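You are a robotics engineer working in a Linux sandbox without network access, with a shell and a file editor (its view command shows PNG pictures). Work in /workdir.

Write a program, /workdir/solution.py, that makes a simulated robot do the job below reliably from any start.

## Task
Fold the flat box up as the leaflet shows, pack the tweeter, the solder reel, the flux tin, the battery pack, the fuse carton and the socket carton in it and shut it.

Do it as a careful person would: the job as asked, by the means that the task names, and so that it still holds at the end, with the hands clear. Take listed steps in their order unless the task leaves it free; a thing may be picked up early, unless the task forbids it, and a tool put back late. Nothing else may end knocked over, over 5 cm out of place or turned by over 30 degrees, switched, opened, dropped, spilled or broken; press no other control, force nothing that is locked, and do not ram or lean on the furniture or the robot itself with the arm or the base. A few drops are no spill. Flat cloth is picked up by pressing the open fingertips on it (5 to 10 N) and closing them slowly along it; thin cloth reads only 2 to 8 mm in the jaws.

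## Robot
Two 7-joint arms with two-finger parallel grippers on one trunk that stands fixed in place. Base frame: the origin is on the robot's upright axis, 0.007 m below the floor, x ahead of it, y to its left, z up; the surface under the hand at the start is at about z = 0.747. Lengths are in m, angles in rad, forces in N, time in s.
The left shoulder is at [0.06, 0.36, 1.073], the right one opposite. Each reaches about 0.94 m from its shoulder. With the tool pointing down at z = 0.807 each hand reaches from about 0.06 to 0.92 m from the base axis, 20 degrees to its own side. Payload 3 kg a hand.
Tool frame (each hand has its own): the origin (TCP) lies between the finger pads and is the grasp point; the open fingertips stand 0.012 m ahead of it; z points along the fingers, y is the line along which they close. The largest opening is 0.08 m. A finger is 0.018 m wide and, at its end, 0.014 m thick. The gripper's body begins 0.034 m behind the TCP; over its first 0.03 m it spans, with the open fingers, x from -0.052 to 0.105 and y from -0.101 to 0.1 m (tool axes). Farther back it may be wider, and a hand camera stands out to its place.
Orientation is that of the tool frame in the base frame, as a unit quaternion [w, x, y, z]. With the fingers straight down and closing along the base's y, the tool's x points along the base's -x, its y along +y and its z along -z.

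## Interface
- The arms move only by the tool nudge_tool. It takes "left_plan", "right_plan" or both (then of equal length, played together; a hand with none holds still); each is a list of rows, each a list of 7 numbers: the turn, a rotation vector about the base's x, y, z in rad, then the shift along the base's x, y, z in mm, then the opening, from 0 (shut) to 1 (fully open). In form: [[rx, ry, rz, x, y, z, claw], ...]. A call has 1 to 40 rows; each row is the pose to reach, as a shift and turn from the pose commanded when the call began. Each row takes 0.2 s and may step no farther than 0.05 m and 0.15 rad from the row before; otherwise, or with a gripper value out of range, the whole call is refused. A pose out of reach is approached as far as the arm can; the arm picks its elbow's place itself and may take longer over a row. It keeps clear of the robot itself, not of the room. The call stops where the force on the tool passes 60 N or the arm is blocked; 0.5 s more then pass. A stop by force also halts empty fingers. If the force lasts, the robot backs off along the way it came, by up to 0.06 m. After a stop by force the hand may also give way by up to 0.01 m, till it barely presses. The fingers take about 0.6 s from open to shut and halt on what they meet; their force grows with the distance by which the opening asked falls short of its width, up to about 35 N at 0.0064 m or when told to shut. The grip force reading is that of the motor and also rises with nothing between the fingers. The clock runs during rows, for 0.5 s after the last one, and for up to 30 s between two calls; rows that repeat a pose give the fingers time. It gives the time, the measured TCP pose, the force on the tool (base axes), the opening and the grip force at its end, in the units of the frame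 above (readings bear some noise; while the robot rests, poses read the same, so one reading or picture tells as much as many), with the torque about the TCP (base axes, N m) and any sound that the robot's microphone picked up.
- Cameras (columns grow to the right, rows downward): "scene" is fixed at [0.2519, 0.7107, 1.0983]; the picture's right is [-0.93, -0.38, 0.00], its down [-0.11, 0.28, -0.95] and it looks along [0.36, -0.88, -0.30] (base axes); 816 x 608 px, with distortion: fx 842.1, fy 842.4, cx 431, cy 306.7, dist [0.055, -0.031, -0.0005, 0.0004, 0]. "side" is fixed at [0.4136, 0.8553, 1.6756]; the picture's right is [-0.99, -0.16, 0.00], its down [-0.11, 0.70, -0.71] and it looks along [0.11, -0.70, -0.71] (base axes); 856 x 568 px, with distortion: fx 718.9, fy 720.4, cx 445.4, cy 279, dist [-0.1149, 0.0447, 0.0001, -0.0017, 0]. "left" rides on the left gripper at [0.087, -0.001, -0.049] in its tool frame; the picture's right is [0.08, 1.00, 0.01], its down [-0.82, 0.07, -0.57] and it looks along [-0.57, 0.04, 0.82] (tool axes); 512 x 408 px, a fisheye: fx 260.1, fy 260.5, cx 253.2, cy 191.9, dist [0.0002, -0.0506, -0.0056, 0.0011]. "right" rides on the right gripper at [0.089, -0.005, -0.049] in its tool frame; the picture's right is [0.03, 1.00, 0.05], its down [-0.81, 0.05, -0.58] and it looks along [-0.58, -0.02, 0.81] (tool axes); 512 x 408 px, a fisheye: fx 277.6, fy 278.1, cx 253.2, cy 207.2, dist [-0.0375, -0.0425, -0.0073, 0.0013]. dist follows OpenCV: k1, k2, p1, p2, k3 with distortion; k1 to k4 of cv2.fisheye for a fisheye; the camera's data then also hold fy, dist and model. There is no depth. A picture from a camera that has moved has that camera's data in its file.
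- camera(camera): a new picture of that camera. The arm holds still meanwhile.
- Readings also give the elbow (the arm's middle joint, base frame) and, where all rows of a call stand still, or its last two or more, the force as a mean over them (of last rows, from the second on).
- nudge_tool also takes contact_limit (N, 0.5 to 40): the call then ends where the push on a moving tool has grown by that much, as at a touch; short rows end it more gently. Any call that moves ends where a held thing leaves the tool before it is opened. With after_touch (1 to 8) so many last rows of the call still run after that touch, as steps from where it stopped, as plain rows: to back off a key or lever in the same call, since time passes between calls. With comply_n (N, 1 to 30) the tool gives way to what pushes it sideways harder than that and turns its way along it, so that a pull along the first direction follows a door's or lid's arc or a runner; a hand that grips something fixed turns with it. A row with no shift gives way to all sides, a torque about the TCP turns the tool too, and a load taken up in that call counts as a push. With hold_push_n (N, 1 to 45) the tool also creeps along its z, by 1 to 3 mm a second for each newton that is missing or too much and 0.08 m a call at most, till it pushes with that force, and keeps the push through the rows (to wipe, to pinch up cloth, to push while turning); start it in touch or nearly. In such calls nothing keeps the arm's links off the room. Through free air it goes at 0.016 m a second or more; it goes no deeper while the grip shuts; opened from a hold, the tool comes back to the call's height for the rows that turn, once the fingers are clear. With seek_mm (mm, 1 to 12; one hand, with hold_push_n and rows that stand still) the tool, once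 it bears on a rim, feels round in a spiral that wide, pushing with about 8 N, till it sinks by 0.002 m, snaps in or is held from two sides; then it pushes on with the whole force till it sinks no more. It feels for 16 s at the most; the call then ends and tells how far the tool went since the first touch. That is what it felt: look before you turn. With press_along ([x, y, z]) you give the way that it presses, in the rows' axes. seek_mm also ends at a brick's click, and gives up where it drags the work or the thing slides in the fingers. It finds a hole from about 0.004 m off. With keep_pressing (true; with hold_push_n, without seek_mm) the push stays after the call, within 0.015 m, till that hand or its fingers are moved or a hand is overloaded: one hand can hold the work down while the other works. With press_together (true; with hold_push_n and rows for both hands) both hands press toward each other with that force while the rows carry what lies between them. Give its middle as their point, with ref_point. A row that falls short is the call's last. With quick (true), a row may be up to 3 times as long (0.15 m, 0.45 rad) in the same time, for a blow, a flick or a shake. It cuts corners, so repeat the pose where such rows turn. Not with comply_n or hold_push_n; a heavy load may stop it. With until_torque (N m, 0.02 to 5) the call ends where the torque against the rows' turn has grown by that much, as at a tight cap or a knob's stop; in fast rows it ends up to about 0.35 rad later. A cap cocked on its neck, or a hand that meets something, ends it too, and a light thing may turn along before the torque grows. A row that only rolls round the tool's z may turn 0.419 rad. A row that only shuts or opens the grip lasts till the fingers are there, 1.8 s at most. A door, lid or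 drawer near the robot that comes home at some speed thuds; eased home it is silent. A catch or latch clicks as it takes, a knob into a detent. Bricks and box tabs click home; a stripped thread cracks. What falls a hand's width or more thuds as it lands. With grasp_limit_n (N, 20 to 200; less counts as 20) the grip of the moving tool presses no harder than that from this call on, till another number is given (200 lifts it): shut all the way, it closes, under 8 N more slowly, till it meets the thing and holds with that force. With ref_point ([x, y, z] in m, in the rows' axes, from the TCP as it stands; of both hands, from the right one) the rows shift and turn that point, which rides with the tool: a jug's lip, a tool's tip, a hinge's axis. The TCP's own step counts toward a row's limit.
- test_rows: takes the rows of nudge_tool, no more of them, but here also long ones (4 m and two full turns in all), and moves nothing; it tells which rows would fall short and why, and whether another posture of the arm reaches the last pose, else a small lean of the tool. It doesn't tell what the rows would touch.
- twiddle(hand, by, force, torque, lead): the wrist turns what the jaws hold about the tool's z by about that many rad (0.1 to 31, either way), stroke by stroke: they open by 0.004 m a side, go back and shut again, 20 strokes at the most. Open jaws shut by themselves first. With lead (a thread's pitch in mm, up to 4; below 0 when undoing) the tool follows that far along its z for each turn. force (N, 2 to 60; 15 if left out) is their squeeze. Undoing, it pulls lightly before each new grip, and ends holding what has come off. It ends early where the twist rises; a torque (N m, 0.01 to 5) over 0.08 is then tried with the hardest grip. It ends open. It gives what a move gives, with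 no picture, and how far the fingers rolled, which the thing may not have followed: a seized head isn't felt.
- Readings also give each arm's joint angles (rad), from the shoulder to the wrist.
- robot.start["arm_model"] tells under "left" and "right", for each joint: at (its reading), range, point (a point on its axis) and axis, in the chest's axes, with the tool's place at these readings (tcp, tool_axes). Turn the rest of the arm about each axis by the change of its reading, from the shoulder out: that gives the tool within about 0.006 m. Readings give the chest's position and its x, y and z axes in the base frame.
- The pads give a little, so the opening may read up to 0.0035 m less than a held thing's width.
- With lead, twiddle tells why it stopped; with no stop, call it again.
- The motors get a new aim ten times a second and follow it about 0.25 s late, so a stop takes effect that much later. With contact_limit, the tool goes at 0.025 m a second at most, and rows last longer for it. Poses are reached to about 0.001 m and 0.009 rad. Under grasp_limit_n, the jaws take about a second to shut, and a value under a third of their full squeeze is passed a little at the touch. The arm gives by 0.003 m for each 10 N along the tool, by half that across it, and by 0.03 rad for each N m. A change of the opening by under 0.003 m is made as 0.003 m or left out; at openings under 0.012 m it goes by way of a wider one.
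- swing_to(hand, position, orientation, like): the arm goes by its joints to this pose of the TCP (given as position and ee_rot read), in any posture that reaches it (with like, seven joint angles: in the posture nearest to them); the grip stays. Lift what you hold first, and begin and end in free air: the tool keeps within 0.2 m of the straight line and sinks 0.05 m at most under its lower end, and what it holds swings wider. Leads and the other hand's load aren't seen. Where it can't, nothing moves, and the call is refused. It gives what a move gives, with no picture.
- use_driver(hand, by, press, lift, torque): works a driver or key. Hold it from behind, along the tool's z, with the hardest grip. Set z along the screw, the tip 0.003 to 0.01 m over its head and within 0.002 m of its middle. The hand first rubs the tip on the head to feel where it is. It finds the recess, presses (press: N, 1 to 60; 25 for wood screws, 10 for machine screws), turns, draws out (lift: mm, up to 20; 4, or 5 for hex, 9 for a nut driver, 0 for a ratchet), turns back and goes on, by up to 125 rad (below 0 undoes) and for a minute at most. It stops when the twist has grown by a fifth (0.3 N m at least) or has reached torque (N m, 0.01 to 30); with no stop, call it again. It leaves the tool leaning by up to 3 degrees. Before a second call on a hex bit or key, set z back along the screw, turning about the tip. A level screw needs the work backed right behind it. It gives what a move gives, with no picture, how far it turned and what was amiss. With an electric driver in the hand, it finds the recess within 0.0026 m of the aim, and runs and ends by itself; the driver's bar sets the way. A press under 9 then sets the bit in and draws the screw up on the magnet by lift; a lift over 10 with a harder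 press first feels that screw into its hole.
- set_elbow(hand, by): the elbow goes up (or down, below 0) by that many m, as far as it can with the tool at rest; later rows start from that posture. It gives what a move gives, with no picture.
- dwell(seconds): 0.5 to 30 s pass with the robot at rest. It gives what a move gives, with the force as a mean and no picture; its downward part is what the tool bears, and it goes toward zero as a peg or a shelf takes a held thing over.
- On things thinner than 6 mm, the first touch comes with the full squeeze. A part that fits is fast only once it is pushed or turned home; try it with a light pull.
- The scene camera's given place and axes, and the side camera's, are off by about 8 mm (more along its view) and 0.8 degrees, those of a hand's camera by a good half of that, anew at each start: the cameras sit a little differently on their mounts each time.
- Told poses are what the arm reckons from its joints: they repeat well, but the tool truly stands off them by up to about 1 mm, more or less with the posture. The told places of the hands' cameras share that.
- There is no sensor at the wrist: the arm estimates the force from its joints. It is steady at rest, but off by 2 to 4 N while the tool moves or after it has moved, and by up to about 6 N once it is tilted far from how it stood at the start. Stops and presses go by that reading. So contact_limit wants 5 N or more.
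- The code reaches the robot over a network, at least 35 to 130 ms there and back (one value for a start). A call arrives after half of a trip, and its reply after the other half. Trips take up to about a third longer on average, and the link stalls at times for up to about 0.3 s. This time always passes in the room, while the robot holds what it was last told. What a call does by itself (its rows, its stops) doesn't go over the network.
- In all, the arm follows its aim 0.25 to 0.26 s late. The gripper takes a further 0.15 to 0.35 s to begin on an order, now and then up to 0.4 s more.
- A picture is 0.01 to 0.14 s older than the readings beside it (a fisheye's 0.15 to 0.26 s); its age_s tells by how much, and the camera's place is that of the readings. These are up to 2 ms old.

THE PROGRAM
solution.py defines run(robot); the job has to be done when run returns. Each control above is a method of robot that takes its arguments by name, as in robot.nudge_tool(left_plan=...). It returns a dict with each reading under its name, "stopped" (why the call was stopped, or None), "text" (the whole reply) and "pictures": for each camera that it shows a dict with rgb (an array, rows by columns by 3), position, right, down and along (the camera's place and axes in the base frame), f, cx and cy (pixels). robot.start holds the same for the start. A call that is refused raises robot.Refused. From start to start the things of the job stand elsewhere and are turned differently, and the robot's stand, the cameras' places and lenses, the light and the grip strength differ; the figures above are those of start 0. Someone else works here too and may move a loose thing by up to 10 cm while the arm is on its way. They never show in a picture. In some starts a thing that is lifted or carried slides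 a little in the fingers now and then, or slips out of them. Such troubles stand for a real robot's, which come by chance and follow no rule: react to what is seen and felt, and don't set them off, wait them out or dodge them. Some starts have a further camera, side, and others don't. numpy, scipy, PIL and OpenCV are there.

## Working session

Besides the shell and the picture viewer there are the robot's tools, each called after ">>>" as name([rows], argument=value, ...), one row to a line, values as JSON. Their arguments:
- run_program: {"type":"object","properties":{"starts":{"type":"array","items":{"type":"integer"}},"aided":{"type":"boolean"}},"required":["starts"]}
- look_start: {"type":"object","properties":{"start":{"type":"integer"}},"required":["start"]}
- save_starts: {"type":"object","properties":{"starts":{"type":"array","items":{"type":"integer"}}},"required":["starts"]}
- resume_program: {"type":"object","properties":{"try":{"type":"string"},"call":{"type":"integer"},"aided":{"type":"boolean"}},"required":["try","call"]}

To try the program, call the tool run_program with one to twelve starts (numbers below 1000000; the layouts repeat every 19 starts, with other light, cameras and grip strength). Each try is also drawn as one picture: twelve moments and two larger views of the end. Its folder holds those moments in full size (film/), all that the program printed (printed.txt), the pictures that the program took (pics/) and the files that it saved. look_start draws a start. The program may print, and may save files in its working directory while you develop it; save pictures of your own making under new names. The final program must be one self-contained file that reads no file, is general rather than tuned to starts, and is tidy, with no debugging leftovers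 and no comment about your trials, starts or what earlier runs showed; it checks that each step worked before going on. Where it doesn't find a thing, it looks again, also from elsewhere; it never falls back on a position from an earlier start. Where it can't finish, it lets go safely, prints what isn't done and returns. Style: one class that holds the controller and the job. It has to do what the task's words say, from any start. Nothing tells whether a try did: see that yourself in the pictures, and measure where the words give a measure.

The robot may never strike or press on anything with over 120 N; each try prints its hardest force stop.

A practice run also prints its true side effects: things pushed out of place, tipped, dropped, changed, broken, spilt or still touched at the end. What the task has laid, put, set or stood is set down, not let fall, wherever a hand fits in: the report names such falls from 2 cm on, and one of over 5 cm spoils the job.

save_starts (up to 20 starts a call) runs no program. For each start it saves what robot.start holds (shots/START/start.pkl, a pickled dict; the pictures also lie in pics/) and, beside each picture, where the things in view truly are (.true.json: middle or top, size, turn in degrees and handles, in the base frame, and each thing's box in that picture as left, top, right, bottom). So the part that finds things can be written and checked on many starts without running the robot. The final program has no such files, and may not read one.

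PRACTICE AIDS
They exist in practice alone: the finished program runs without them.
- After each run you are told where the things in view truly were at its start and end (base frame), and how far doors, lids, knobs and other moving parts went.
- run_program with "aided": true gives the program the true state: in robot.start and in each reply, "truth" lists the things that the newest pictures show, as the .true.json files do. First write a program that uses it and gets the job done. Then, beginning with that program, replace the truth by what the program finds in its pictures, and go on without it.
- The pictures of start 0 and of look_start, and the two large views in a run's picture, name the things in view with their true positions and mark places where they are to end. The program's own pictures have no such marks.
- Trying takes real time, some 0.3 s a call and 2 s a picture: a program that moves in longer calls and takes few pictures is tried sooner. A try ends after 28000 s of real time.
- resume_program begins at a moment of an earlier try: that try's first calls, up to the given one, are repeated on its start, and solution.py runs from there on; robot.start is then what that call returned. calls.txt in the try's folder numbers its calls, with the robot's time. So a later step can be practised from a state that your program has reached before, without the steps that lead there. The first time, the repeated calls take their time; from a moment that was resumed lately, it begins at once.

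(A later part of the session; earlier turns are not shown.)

>>> run_program(starts=[2,5,7,9,10,11], aided=true)

```text
start 2: the program ran to its end; ended at 1361 s after 744 calls; force stops 2, the hardest at 72 N; side effects: sp fuses broken; sp jacks broken; picture: runs/074_start2/film.png
truly, at the start (base frame, m): flat box middle [0.519, -0.024, 0.74], turned -169.0 degrees; tweeter middle [0.42, 0.284, 0.749], turned -144.0 degrees; flat box inside top [0.519, -0.025, 0.741], turned -169.0 degrees; solder reel middle [0.726, 0.275, 0.748], turned -28.0 degrees; flux tin middle [0.607, 0.236, 0.747], turned -136.0 degrees; battery pack middle [0.564, -0.469, 0.746], turned -157.0 degrees; fuse carton middle [0.742, -0.351, 0.747], turned 104.0 degrees; socket carton middle [0.7, -0.451, 0.748], turned 147.0 degrees; flat box left front ear middle [0.616, 0.103, 0.74], turned to -0.0 degrees (shut 90.0, open 0.0); flat box inner wall middle [0.49, 0.129, 0.74], turned to 0.0 degrees (shut 90.0, open 0.0); flat box wall top middle [0.495, 0.104, 0.74], turned to -0.0 degrees (shut 90.0, open 0.0); flat box front wall middle [0.5, 0.079, 0.74], turned to -0.0 degrees (shut 90.0, open 0.0); blue jack plug middle [0.61, 0.456, 0.745], turned 156.0 degrees; flat box right lid wing middle [0.45, -0.247, 0.74], turned to 0.0 degrees (shut 90.0, open 0.0); flat box lid middle [0.557, -0.224, 0.74], turned to 0.0 degrees (shut 90.0, open 0.0); flat box left side middle [0.636, -0.002, 0.74], turned to 0.0 degrees (shut 90.0, open 0.0)
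truly, at the end (base frame, m): flat box middle [0.567, 0.078, 0.74], turned -166.0 degrees; tweeter middle [0.577, 0.034, 0.752], turned -119.0 degrees; flat box inside top [0.567, 0.077, 0.741], turned -166.0 degrees; solder reel middle [0.623, 0.053, 0.751], turned -38.0 degrees; flux tin middle [0.527, 0.023, 0.75], turned -75.0 degrees; battery pack middle [0.558, 0.098, 0.749], turned -164.0 degrees; fuse carton middle [0.502, 0.084, 0.75], turned -166.0 degrees; socket carton middle [0.619, 0.116, 0.751], turned -166.0 degrees; flat box wall top middle [0.548, 0.155, 0.785], turned to 80.0 degrees (shut 90.0, open 0.0); flat box lid flap middle [0.55, 0.147, 0.765], turned to 93.9 degrees (shut 90.0, open 0.0); flat box inner wall middle [0.549, 0.151, 0.764], turned to 99.0 degrees (shut 90.0, open 0.0); flat box front wall middle [0.547, 0.158, 0.762], turned to 89.4 degrees (shut 90.0, open 0.0); flat box lid middle [0.568, 0.074, 0.784], turned to 90.1 degrees (shut 90.0, open 0.0); flat box right front ear middle [0.482, 0.138, 0.763], turned to 89.6 degrees (shut 90.0, open 0.0); flat box left front ear middle [0.614, 0.171, 0.763], turned to 89.6 degrees (shut 90.0, open 0.0); flat box right lid wing middle [0.477, 0.054, 0.766], turned to 87.5 degrees (shut 90.0, open 0.0)
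truly, parts that move: flat box left front ear turns from 90 (shut) to 0 (open) degrees: -0 at the start, -16.5 to 138.3 on the way, 89.6 at the end; flat box inner wall turns from 90 (shut) to 0 (open) degrees: 0 at the start, 0 to 109.4 on the way, 99 at the end; flat box wall top turns from 90 (shut) to 0 (open) degrees: -0 at the start, -0 to 97.5 on the way, 80 at the end; flat box front wall turns from 90 (shut) to 0 (open) degrees: -0 at the start, -0 to 91.4 on the way, 89.4 at the end; flat box right lid wing turns from 90 (shut) to 0 (open) degrees: 0 at the start, 0 to 113.5 on the way, 87.5 at the end; flat box lid turns from 90 (shut) to 0 (open) degrees: 0 at the start, -0.5 to 90.1 on the way, 90.1 at the end; flat box left side turns from 90 (shut) to 0 (open) degrees: 0 at the start, 0 to 144 on the way, 89.1 at the end; flat box lid flap turns from 90 (shut) to 0 (open) degrees: 0 at the start, 0 to 160 on the way, 93.9 at the end
[ 412.  -598.9  738.5  182. ] [502.   30.  738.5 182. ]
Setback in locking the front wall: stopped in row 11 (right hand): the force on the tool passed its limit at 60 N (the readings are from after the stop); the commanded pose is now the measured one
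Setback in locking the front wall: stopped in row 11 (right hand): the force on the tool passed its limit at 72 N (the readings are from after the stop); the commanded pose is now the measured one
Setback in packing the fuse carton: the fuse carton was missed
Setback in packing the socket carton: the socket carton was missed

start 5: the program ran to its end; ended at 1164 s after 625 calls; force stops 0; side effects: sp fuses broken; sp jacks broken; picture: runs/074_start5/film.png
truly, at the start (base frame, m): flat box middle [0.532, 0.061, 0.736], turned -176.0 degrees; tweeter middle [0.587, 0.359, 0.745], turned 160.0 degrees; flat box inside top [0.532, 0.059, 0.738], turned -176.0 degrees; solder reel middle [0.679, -0.215, 0.745], turned 140.0 degrees; flux tin middle [0.504, 0.292, 0.744], turned -41.0 degrees; battery pack middle [0.394, -0.275, 0.742], turned -67.0 degrees; fuse carton middle [0.61, 0.291, 0.744], turned -178.0 degrees; socket carton middle [0.552, -0.312, 0.744], turned 127.0 degrees; flat box lid flap middle [0.553, -0.236, 0.736], turned to 0.0 degrees (shut 90.0, open 0.0); flat box left lid wing middle [0.655, -0.137, 0.736], turned to 0.0 degrees (shut 90.0, open 0.0); flat box lid middle [0.546, -0.142, 0.736], turned to 0.0 degrees (shut 90.0, open 0.0); flat box left back ear middle [0.658, -0.034, 0.736], turned to 0.0 degrees (shut 90.0, open 0.0); flat box back wall middle [0.539, -0.043, 0.736], turned to -0.0 degrees (shut 90.0, open 0.0); flat box right lid wing middle [0.437, -0.152, 0.736], turned to 0.0 degrees (shut 90.0, open 0.0); flat box inner wall middle [0.521, 0.216, 0.736], turned to 0.0 degrees (shut 90.0, open 0.0); flat box wall top middle [0.523, 0.191, 0.736], turned to -0.0 degrees (shut 90.0, open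 0.0)
truly, at the end (base frame, m): flat box middle [0.535, 0.063, 0.736], turned -170.0 degrees; tweeter middle [0.541, 0.021, 0.748], turned 170.0 degrees; flat box inside top [0.535, 0.062, 0.738], turned -170.0 degrees; solder reel middle [0.588, 0.035, 0.748], turned 80.0 degrees; flux tin middle [0.49, 0.012, 0.747], turned 11.0 degrees; battery pack middle [0.529, 0.084, 0.745], turned 11.0 degrees; fuse carton middle [0.469, 0.074, 0.747], turned -170.0 degrees; socket carton middle [0.588, 0.095, 0.747], turned -170.0 degrees; flat box wall top middle [0.521, 0.141, 0.782], turned to 79.8 degrees (shut 90.0, open 0.0); flat box inner wall middle [0.522, 0.137, 0.76], turned to 99.1 degrees (shut 90.0, open 0.0); flat box front wall middle [0.52, 0.144, 0.759], turned to 89.5 degrees (shut 90.0, open 0.0); flat box lid flap middle [0.523, 0.132, 0.76], turned to 94.4 degrees (shut 90.0, open 0.0); flat box right front ear middle [0.454, 0.128, 0.759], turned to 89.6 degrees (shut 90.0, open 0.0); flat box lid middle [0.536, 0.059, 0.78], turned to 90.5 degrees (shut 90.0, open 0.0); flat box left front ear middle [0.588, 0.153, 0.759], turned to 89.6 degrees (shut 90.0, open 0.0); flat box right lid wing middle [0.444, 0.045, 0.762], turned to 87.5 degrees (shut 90.0, open 0.0)
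truly, parts that move: flat box lid flap turns from 90 (shut) to 0 (open) degrees: 0 at the start, 0 to 160.3 on the way, 94.4 at the end; flat box left lid wing turns from 90 (shut) to 0 (open) degrees: 0 at the start, 0 to 104.1 on the way, 87.5 at the end; flat box lid turns from 90 (shut) to 0 (open) degrees: 0 at the start, 0 to 90.5 on the way, 90.5 at the end; flat box left back ear turns from 90 (shut) to 0 (open) degrees: 0 at the start, -15.3 to 157.6 on the way, 91.3 at the end; flat box back wall turns from 90 (shut) to 0 (open) degrees: -0 at the start, -0 to 90.6 on the way, 90.6 at the end; flat box right lid wing turns from 90 (shut) to 0 (open) degrees: 0 at the start, 0 to 111 on the way, 87.5 at the end; flat box inner wall turns from 90 (shut) to 0 (open) degrees: 0 at the start, 0 to 108.7 on the way, 99.1 at the end; flat box wall top turns from 90 (shut) to 0 (open) degrees: -0 at the start, -0 to 97.9 on the way, 79.8 at the end
[ 307.  -520.   734.9  180. ] [419.   30.  734.9 180. ]
Setback in moving the solder reel aside: stopped in row 6 (right hand): the force on the tool changed by as much as was asked; the commanded pose now lies on the row's line, as far along as the tool got
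Carrying the solder reel: stopped in row 6 (right hand): the force on the tool changed by as much as was asked; the commanded pose now lies on the row's line, as far along as the tool got
Setback in setting the sides upright: out of reach

start 7: the program ran to its end; ended at 1102 s after 593 calls; force stops 1, the hardest at 60 N; side effects: none; picture: runs/074_start7/film.png
truly, at the start (base frame, m): flat box middle [0.509, 0.093, 0.742], turned 161.0 degrees; tweeter middle [0.615, 0.296, 0.752], turned 128.0 degrees; flat box inside top [0.509, 0.092, 0.744], turned 161.0 degrees; solder reel middle [0.612, -0.34, 0.751], turned 142.0 degrees; flux tin middle [0.407, 0.281, 0.749], turned -135.0 degrees; battery pack middle [0.527, -0.405, 0.749], turned 36.0 degrees; fuse carton middle [0.494, -0.336, 0.75], turned -43.0 degrees; socket carton middle [0.591, 0.402, 0.751], turned -24.0 degrees; flat box left lid wing middle [0.544, -0.138, 0.742], turned to 0.0 degrees (shut 90.0, open 0.0); flat box inner wall middle [0.56, 0.24, 0.742], turned to 0.0 degrees (shut 90.0, open 0.0); flat box wall top middle [0.552, 0.216, 0.742], turned to -0.0 degrees (shut 90.0, open 0.0); flat box front wall middle [0.544, 0.192, 0.742], turned to -0.0 degrees (shut 90.0, open 0.0); flat box lid middle [0.442, -0.099, 0.742], turned to -0.0 degrees (shut 90.0, open 0.0); flat box lid flap middle [0.411, -0.188, 0.742], turned to 0.0 degrees (shut 90.0, open 0.0); flat box left back ear middle [0.587, -0.044, 0.742], turned to 0.0 degrees (shut 90.0, open 0.0); flat box left front ear middle [0.657, 0.155, 0.742], turned to -0.0 degrees (shut 90.0, open 0.0)
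truly, at the end (base frame, m): flat box middle [0.474, 0.041, 0.742], turned 179.0 degrees; tweeter middle [0.473, -0.001, 0.755], turned 142.0 degrees; flat box inside top [0.474, 0.04, 0.744], turned 179.0 degrees; solder reel middle [0.521, 0.002, 0.754], turned 105.0 degrees; flux tin middle [0.423, 0.003, 0.752], turned -84.0 degrees; battery pack middle [0.473, 0.064, 0.752], turned -2.0 degrees; fuse carton middle [0.412, 0.065, 0.753], turned -2.0 degrees; socket carton middle [0.591, 0.402, 0.751], turned -24.0 degrees; blue jack plug middle [0.6, 0.524, 0.748], turned -155.0 degrees; green jack plug middle [0.51, 0.498, 0.748], turned -145.0 degrees; flat box lid flap middle [0.467, -0.232, 0.788], turned to 95.0 degrees (shut 90.0, open 0.0); red jack plug middle [0.448, 0.558, 0.748], turned -179.0 degrees; yellow jack plug middle [0.373, 0.49, 0.748], turned -166.0 degrees; flat box right lid wing middle [0.366, -0.159, 0.773], turned to 53.0 degrees (shut 90.0, open 0.0); flat box lid middle [0.469, -0.161, 0.759], turned to 3.7 degrees (shut 90.0, open 0.0); flat box left front ear middle [0.544, 0.118, 0.765], turned to 89.6 degrees (shut 90.0, open 0.0)
truly, parts that move: flat box left lid wing turns from 90 (shut) to 0 (open) degrees: 0 at the start, 0 to 108.2 on the way, 57.2 at the end; flat box inner wall turns from 90 (shut) to 0 (open) degrees: 0 at the start, 0 to 108.7 on the way, 99 at the end; flat box wall top turns from 90 (shut) to 0 (open) degrees: -0 at the start, -0 to 98.3 on the way, 80 at the end; flat box front wall turns from 90 (shut) to 0 (open) degrees: -0 at the start, -0 to 91.4 on the way, 89.4 at the end; flat box lid turns from 90 (shut) to 0 (open) degrees: -0 at the start, -0.1 to 8.7 on the way, 3.7 at the end; flat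 box lid flap turns from 90 (shut) to 0 (open) degrees: 0 at the start, 0 to 161.3 on the way, 95 at the end; flat box left back ear turns from 90 (shut) to 0 (open) degrees: 0 at the start, -18.7 to 157.2 on the way, 90.8 at the end; flat box left front ear turns from 90 (shut) to 0 (open) degrees: -0 at the start, -18.4 to 138.6 on the way, 89.6 at the end
[ 356.5 -546.3  741.1  181. ] [458.5  30.  741.1 181. ]
Carrying the fuse carton: stopped in row 6 (right hand): the force on the tool changed by as much as was asked; the commanded pose now lies on the row's line, as far along as the tool got
Setback in packing the flux tin: the flux tin was missed
Setback in packing the socket carton: stopped in row 3 (left hand): the force on the tool changed by as much as was asked; the commanded pose now lies on the row's line, as far along as the tool got
Setback in packing the socket carton: stopped in row 3 (left hand): the force on the tool changed by as much as was asked; the commanded pose now lies on the row's line, as far along as the tool got
Setback in packing the socket carton: stopped in row 6 (left hand): the force on the tool passed its limit at 60 N (the readings are from after the stop); the commanded pose is now the measured one
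Setback in packing the socket carton: stopped in row 3 (left hand): the force on the tool changed by as much as was asked; the commanded pose now lies on the row's line, as far along as the tool got
Setback in packing the socket carton: stopped in row 3 (left hand): the force on the tool changed by as much as was asked; the commanded pose now lies on the row's line, as far along as the tool got
Setback in packing the socket carton: stopped in row 4 (left hand): the force on the tool changed by as much as was asked; the commanded pose now lies on the row's line, as far along as the tool got
Setback in packing the socket carton: stopped in row 3 (left hand): the force on the tool changed by as much as was asked; the commanded pose now lies on the row's line, as far along as the tool got
packing the socket carton

start 9: the program ran to its end; ended at 614 s after 371 calls; force stops 2, the hardest at 61 N; side effects: none; picture: runs/074_start9/film.png
truly, at the start (base frame, m): flat box middle [0.527, 0.016, 0.74], turned -160.0 degrees; tweeter middle [0.583, 0.394, 0.749], turned 91.0 degrees; flat box inside top [0.528, 0.015, 0.741], turned -160.0 degrees; solder reel middle [0.446, 0.217, 0.747], turned -84.0 degrees; flux tin middle [0.429, -0.255, 0.748], turned -14.0 degrees; battery pack middle [0.397, 0.442, 0.746], turned -158.0 degrees; fuse carton middle [0.635, -0.397, 0.747], turned -1.0 degrees; socket carton middle [0.513, -0.426, 0.747], turned 159.0 degrees; flat box left front ear middle [0.603, 0.157, 0.74], turned to -0.0 degrees (shut 90.0, open 0.0); flat box inner wall middle [0.474, 0.162, 0.74], turned to 0.0 degrees (shut 90.0, open 0.0); flat box wall top middle [0.483, 0.139, 0.74], turned to -0.0 degrees (shut 90.0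, open 0.0); flat box right lid wing middle [0.494, -0.215, 0.74], turned to 0.0 degrees (shut 90.0, open 0.0); flat box front wall middle [0.492, 0.114, 0.74], turned to -0.0 degrees (shut 90.0, open 0.0); flat box left side middle [0.639, 0.057, 0.74], turned to 0.0 degrees (shut 90.0, open 0.0); leaflet middle [0.83, 0.103, 0.871], turned -83.0 degrees; flat box right back ear middle [0.45, -0.122, 0.74], turned to 0.0 degrees (shut 90.0, open 0.0)
truly, at the end (base frame, m): flat box middle [0.468, 0.018, 0.74], turned -179.0 degrees; tweeter middle [0.583, 0.394, 0.749], turned 91.0 degrees; flat box inside top [0.468, 0.016, 0.741], turned -179.0 degrees; solder reel middle [0.539, 0.249, 0.747], turned -81.0 degrees; flux tin middle [0.43, -0.384, 0.748], turned -37.0 degrees; battery pack middle [0.397, 0.442, 0.746], turned -158.0 degrees; fuse carton middle [0.635, -0.397, 0.747], turned -1.0 degrees; socket carton middle [0.513, -0.426, 0.747], turned 159.0 degrees; flat box wall top middle [0.466, 0.096, 0.786], turned to 69.9 degrees (shut 90.0, open 0.0); flat box inner wall middle [0.467, 0.093, 0.765], turned to 108.2 degrees (shut 90.0, open 0.0); flat box front wall middle [0.466, 0.1, 0.762], turned to 89.7 degrees (shut 90.0, open 0.0); flat box left front ear middle [0.535, 0.098, 0.763], turned to 89.6 degrees (shut 90.0, open 0.0); flat box right front ear middle [0.398, 0.095, 0.763], turned to 89.6 degrees (shut 90.0, open 0.0); flat box lid middle [0.473, -0.185, 0.74], turned to 0.0 degrees (shut 90.0, open 0.0); flat box lid flap middle [0.476, -0.28, 0.74], turned to 0.1 degrees (shut 90.0, open 0.0); flat box back wall middle [0.471, -0.086, 0.74], turned to -0.0 degrees (shut 90.0, open 0.0)
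truly, parts that move: flat box left front ear turns from 90 (shut) to 0 (open) degrees: -0 at the start, -18.7 to 139 on the way, 89.6 at the end; flat box inner wall turns from 90 (shut) to 0 (open) degrees: 0 at the start, 0 to 109.3 on the way, 108.2 at the end; flat box wall top turns from 90 (shut) to 0 (open) degrees: -0 at the start, -0 to 98.3 on the way, 69.9 at the end; flat box right lid wing turns from 90 (shut) to 0 (open) degrees: 0 at the start, 0 to 0.1 on the way, 0.1 at the end; flat box front wall turns from 90 (shut) to 0 (open) degrees: -0 at the start, -0 to 91.3 on the way, 89.7 at the end; flat box left side turns from 90 (shut) to 0 (open) degrees: 0 at the start, 0 to 144.9 on the way, 88.4 at the end; flat box right back ear turns from 90 (shut) to 0 (open) degrees: 0 at the start, -13.1 to 0.1 on the way, -0.9 at the end; flat box lid flap turns from 90 (shut) to 0 (open) degrees: 0 at the start, 0 to 0.1 on the way, 0.1 at the end
[ 381.8 -535.9  738.4  182. ] [462.   30.  738.4 182. ]
Setback in moving the solder reel aside: the solder reel was missed
Setback in folding the far side: stopped in row 3 (left hand): the force on the tool passed its limit at 60 N (the readings are from after the stop); the commanded pose is now the measured one
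Setback in folding the far side: stopped in row 7 (left hand): the force on the tool passed its limit at 61 N (the readings are from after the stop); the commanded pose is now the measured one
locking the front wall

start 10: the program ran to its end; ended at 965 s after 740 calls; force stops 0; side effects: sp reel is still touched; picture: runs/074_start10/film.png
truly, at the start (base frame, m): flat box middle [0.612, -0.056, 0.748], turned 171.0 degrees; tweeter middle [0.634, 0.293, 0.757], turned 157.0 degrees; flat box inside top [0.612, -0.058, 0.749], turned 171.0 degrees; solder reel middle [0.556, 0.183, 0.757], turned -155.0 degrees; flux tin middle [0.719, 0.245, 0.755], turned 31.0 degrees; battery pack middle [0.444, -0.16, 0.755], turned 101.0 degrees; fuse carton middle [0.495, -0.457, 0.755], turned 29.0 degrees; socket carton middle [0.757, -0.432, 0.756], turned -124.0 degrees; flat box inner wall middle [0.636, 0.098, 0.748], turned to 0.0 degrees (shut 90.0, open 0.0); flat box wall top middle [0.632, 0.073, 0.748], turned to -0.0 degrees (shut 90.0, open 0.0); flat box front wall middle [0.628, 0.047, 0.748], turned to -0.0 degrees (shut 90.0, open 0.0); flat box lid middle [0.581, -0.257, 0.748], turned to 0.0 degrees (shut 90.0, open 0.0); flat box right lid wing middle [0.472, -0.243, 0.748], turned to 0.0 degrees (shut 90.0, open 0.0); flat box lid flap middle [0.566, -0.35, 0.748], turned to 0.0 degrees (shut 90.0, open 0.0); flat box right front ear middle [0.511, 0.068, 0.748], turned to -0.0 degrees (shut 90.0, open 0.0); flat box left front ear middle [0.746, 0.031, 0.748], turned to -0.0 degrees (shut 90.0, open 0.0)
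truly, at the end (base frame, m): flat box middle [0.612, -0.056, 0.748], turned 171.0 degrees; tweeter middle [0.634, 0.293, 0.757], turned 157.0 degrees; flat box inside top [0.612, -0.057, 0.749], turned 171.0 degrees; solder reel middle [0.818, 0.372, 0.885], turned -115.0 degrees; flux tin middle [0.719, 0.245, 0.755], turned 31.0 degrees; battery pack middle [0.444, -0.16, 0.755], turned 101.0 degrees; fuse carton middle [0.495, -0.457, 0.755], turned 29.0 degrees; socket carton middle [0.757, -0.432, 0.756], turned -124.0 degrees; blue jack plug middle [0.692, 0.422, 0.753], turned 123.0 degrees; green jack plug middle [0.61, 0.417, 0.753], turned 179.0 degrees; flat box right lid wing middle [0.472, -0.243, 0.748], turned to 0.0 degrees (shut 90.0, open 0.0); flat box lid flap middle [0.566, -0.35, 0.748], turned to 0.0 degrees (shut 90.0, open 0.0); flat box lid middle [0.581, -0.257, 0.748], turned to 0.0 degrees (shut 90.0, open 0.0); flat box right back ear middle [0.479, -0.14, 0.748], turned to -0.0 degrees (shut 90.0, open 0.0); flat box inner wall middle [0.636, 0.098, 0.748], turned to -0.0 degrees (shut 90.0, open 0.0); red jack plug middle [0.549, 0.515, 0.753], turned -161.0 degrees
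truly, parts that move: flat box inner wall turns from 90 (shut) to 0 (open) degrees: 0 at the start, 0 to 0 on the way, -0 at the end; flat box wall top turns from 90 (shut) to 0 (open) degrees: -0 at the start, -0 to 0.1 on the way, 0 at the end; flat box front wall turns from 90 (shut) to 0 (open) degrees: -0 at the start, -0 to -0 on the way, -0 at the end; flat box lid turns from 90 (shut) to 0 (open) degrees: 0 at the start, 0 to 0 on the way, 0 at the end; flat box right lid wing turns from 90 (shut) to 0 (open) degrees: 0 at the start, 0 to 0 on the way, 0 at the end; flat box lid flap turns from 90 (shut) to 0 (open) degrees: 0 at the start, 0 to 0 on the way, 0 at the end; flat box right front ear turns from 90 (shut) to 0 (open) degrees: -0 at the start, -0 to -0 on the way, 0 at the end; flat box left front ear turns from 90 (shut) to 0 (open) degrees: -0 at the start, -0 to -0 on the way, 0 at the end
[ 380.5 -614.2  746.6  176. ] [513.5  30.  746.6 176. ]
Setback in moving the solder reel aside: the solder reel was not found
Setback in moving the solder reel aside: the solder reel was not found
Setback in moving the solder reel aside: the solder reel was not found
Setback in moving the solder reel aside: the solder reel was not found
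Setback in moving the solder reel aside: the solder reel was not found
Setback in moving the solder reel aside: the solder reel was not found
Setback in moving the solder reel aside: the solder reel was not found
moving the solder reel aside

start 11: the program ran to its end; ended at 719 s after 422 calls; force stops 2, the hardest at 67 N; side effects: none; picture: runs/074_start11/film.png
truly, at the start (base frame, m): flat box middle [0.539, -0.021, 0.734], turned 167.0 degrees; tweeter middle [0.659, 0.204, 0.742], turned 11.0 degrees; flat box inside top [0.538, -0.023, 0.735], turned 167.0 degrees; solder reel middle [0.591, 0.192, 0.742], turned 102.0 degrees; flux tin middle [0.565, 0.262, 0.741], turned -35.0 degrees; battery pack middle [0.666, -0.239, 0.74], turned -119.0 degrees; fuse carton middle [0.346, -0.325, 0.741], turned -58.0 degrees; socket carton middle [0.595, -0.462, 0.742], turned -161.0 degrees; flat box left lid wing middle [0.6, -0.246, 0.734], turned to 0.0 degrees (shut 90.0, open 0.0); flat box lid middle [0.494, -0.219, 0.734], turned to 0.0 degrees (shut 90.0, open 0.0); flat box inner wall middle [0.573, 0.13, 0.734], turned to 0.0 degrees (shut 90.0, open 0.0); flat box wall top middle [0.568, 0.106, 0.734], turned to -0.0 degrees (shut 90.0, open 0.0); flat box front wall middle [0.562, 0.08, 0.734], turned to -0.0 degrees (shut 90.0, open 0.0); flat box lid flap middle [0.473, -0.312, 0.734], turned to 0.0 degrees (shut 90.0, open 0.0); flat box right front ear middle [0.446, 0.109, 0.734], turned to -0.0 degrees (shut 90.0, open 0.0); flat box back wall middle [0.516, -0.123, 0.734], turned to -0.0 degrees (shut 90.0, open 0.0)
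truly, at the end (base frame, m): flat box middle [0.434, 0.028, 0.734], turned 178.0 degrees; tweeter middle [0.659, 0.204, 0.742], turned 11.0 degrees; flat box inside top [0.434, 0.027, 0.735], turned 178.0 degrees; solder reel middle [0.482, 0.301, 0.742], turned 34.0 degrees; flux tin middle [0.565, 0.262, 0.741], turned -35.0 degrees; battery pack middle [0.686, -0.448, 0.74], turned 172.0 degrees; fuse carton middle [0.353, -0.432, 0.741], turned -14.0 degrees; socket carton middle [0.595, -0.462, 0.742], turned -161.0 degrees; flat box inner wall middle [0.437, 0.118, 0.784], turned to 71.3 degrees (shut 90.0, open 0.0); flat box wall top middle [0.438, 0.138, 0.772], turned to 35.7 degrees (shut 90.0, open 0.0); flat box front wall middle [0.438, 0.124, 0.751], turned to 51.5 degrees (shut 90.0, open 0.0); flat box right front ear middle [0.366, 0.113, 0.76], turned to 81.4 degrees (shut 90.0, open 0.0); flat box left front ear middle [0.508, 0.108, 0.759], turned to 82.8 degrees (shut 90.0, open 0.0); flat box lid middle [0.428, -0.175, 0.734], turned to 0.0 degrees (shut 90.0, open 0.0); flat box lid flap middle [0.425, -0.269, 0.734], turned to 0.6 degrees (shut 90.0, open 0.0); flat box right side middle [0.335, 0.032, 0.756], turned to 82.5 degrees (shut 90.0, open 0.0)
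truly, parts that move: flat box left lid wing turns from 90 (shut) to 0 (open) degrees: 0 at the start, 0 to 0.3 on the way, 0.3 at the end; flat box lid turns from 90 (shut) to 0 (open) degrees: 0 at the start, -0.3 to 0.2 on the way, 0 at the end; flat box inner wall turns from 90 (shut) to 0 (open) degrees: 0 at the start, 0 to 122.2 on the way, 71.3 at the end; flat box wall top turns from 90 (shut) to 0 (open) degrees: -0 at the start, -0 to 63.9 on the way, 35.7 at the end; flat box front wall turns from 90 (shut) to 0 (open) degrees: -0 at the start, -0 to 91.7 on the way, 51.5 at the end; flat box lid flap turns from 90 (shut) to 0 (open) degrees: 0 at the start, 0 to 0.7 on the way, 0.6 at the end; flat box right front ear turns from 90 (shut) to 0 (open) degrees: -0 at the start, -15.9 to 140.2 on the way, 81.4 at the end; flat box back wall turns from 90 (shut) to 0 (open) degrees: -0 at the start, -0 to 0.4 on the way, 0.2 at the end
[ 274.7 -617.9  732.6  177. ] [420.6  30.  732.6 177. ]
Setback in locking the front wall: stopped in row 12 (right hand): the force on the tool passed its limit at 67 N (the readings are from after the stop); the commanded pose is now the measured one
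Setback in locking the front wall: stopped in row 11 (right hand): the force on the tool passed its limit at 63 N (the readings are from after the stop); the commanded pose is now the measured one
locking the front wall
```

```bash
cd /workdir/dev && wc -l geo.py job.py && ./S 074 | cut -c1-260 | head -120
```

```text
  428 geo.py
  841 job.py
 1269 total
== 074_start10
23 #0 1.00 |740 #1 0.00 |
== 074_start11
25 #0 1.00 |92 #1 1.00 |113 #2 1.00 s+=43/42|140 #3 1.00 s-=50/49|150 #4 0.97 fe+=-3/0 be-=-6/0 fe-=-6/0 s-=84/83 s+=82/81 be+=-3/0|163 #5 0.00 fe+=81/82|183 #6 0.00 fe-=80/80 s-=81/83| ! 209 fold_front (left: the held thing left the tool; the commanded pose i
== 074_start2
25 #0 1.00 |59 #1 1.00 |88 #2 1.00 s+=42/42|115 #3 1.00 s-=51/50|131 #4 0.98 fe-=-3/0 s-=84/82 be-=-3/0 s+=82/81|159 #5 0.00 fe+=80/84|178 #6 0.00 fe-=79/82 s-=81/82| ! 229 fold_front (right: 60 N (the readin| ! 246 fold_front (right: 72 N (the readin| ! 309 f
== 074_start5
26 #0 1.00 | ! 32 lower (right: touch| ! 46 lower (right: touch| ! 92 take heard: crack|120 #1 1.00 |141 #2 1.00 s+=45/43|168 #3 1.00 s-=49/48| ! 177 look_from left hand out of reach, approached as far as the arm can: row 1 (row 1: the arm would meet|188 #4 0.
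== 074_start7
25 #0 1.00 | ! 70 lower (right: touch|91 #1 1.00 |111 #2 1.00 s+=42/40|139 #3 1.00 s-=52/50|150 #4 0.99 be-=-5/0 fe-=-5/0 s+=82/80 s-=84/82|163 #5 0.00 fe+=80/84 s+=80/80|180 #6 0.00 fe-=80/82 s-=82/82| ! 202 fold_front (left: the held thing left the tool; the
== 074_start9
26 #0 1.00 |78 #1 1.00 |100 #2 1.00 s+=40/39| ! 116 raise_edge (left: 60 N | ! 136 raise_edge (left: 61 N |171 #3 1.00 s-=55/53 s+=34/39|207 #4 0.99 fe-=-5/0 s-=85/83 be-=-5/0 s+=82/80|220 #5 0.00 fe+=78/80|237 #6 0.00 fe-=80/82 s-=82/83| ! 260 fold_front (lef
```

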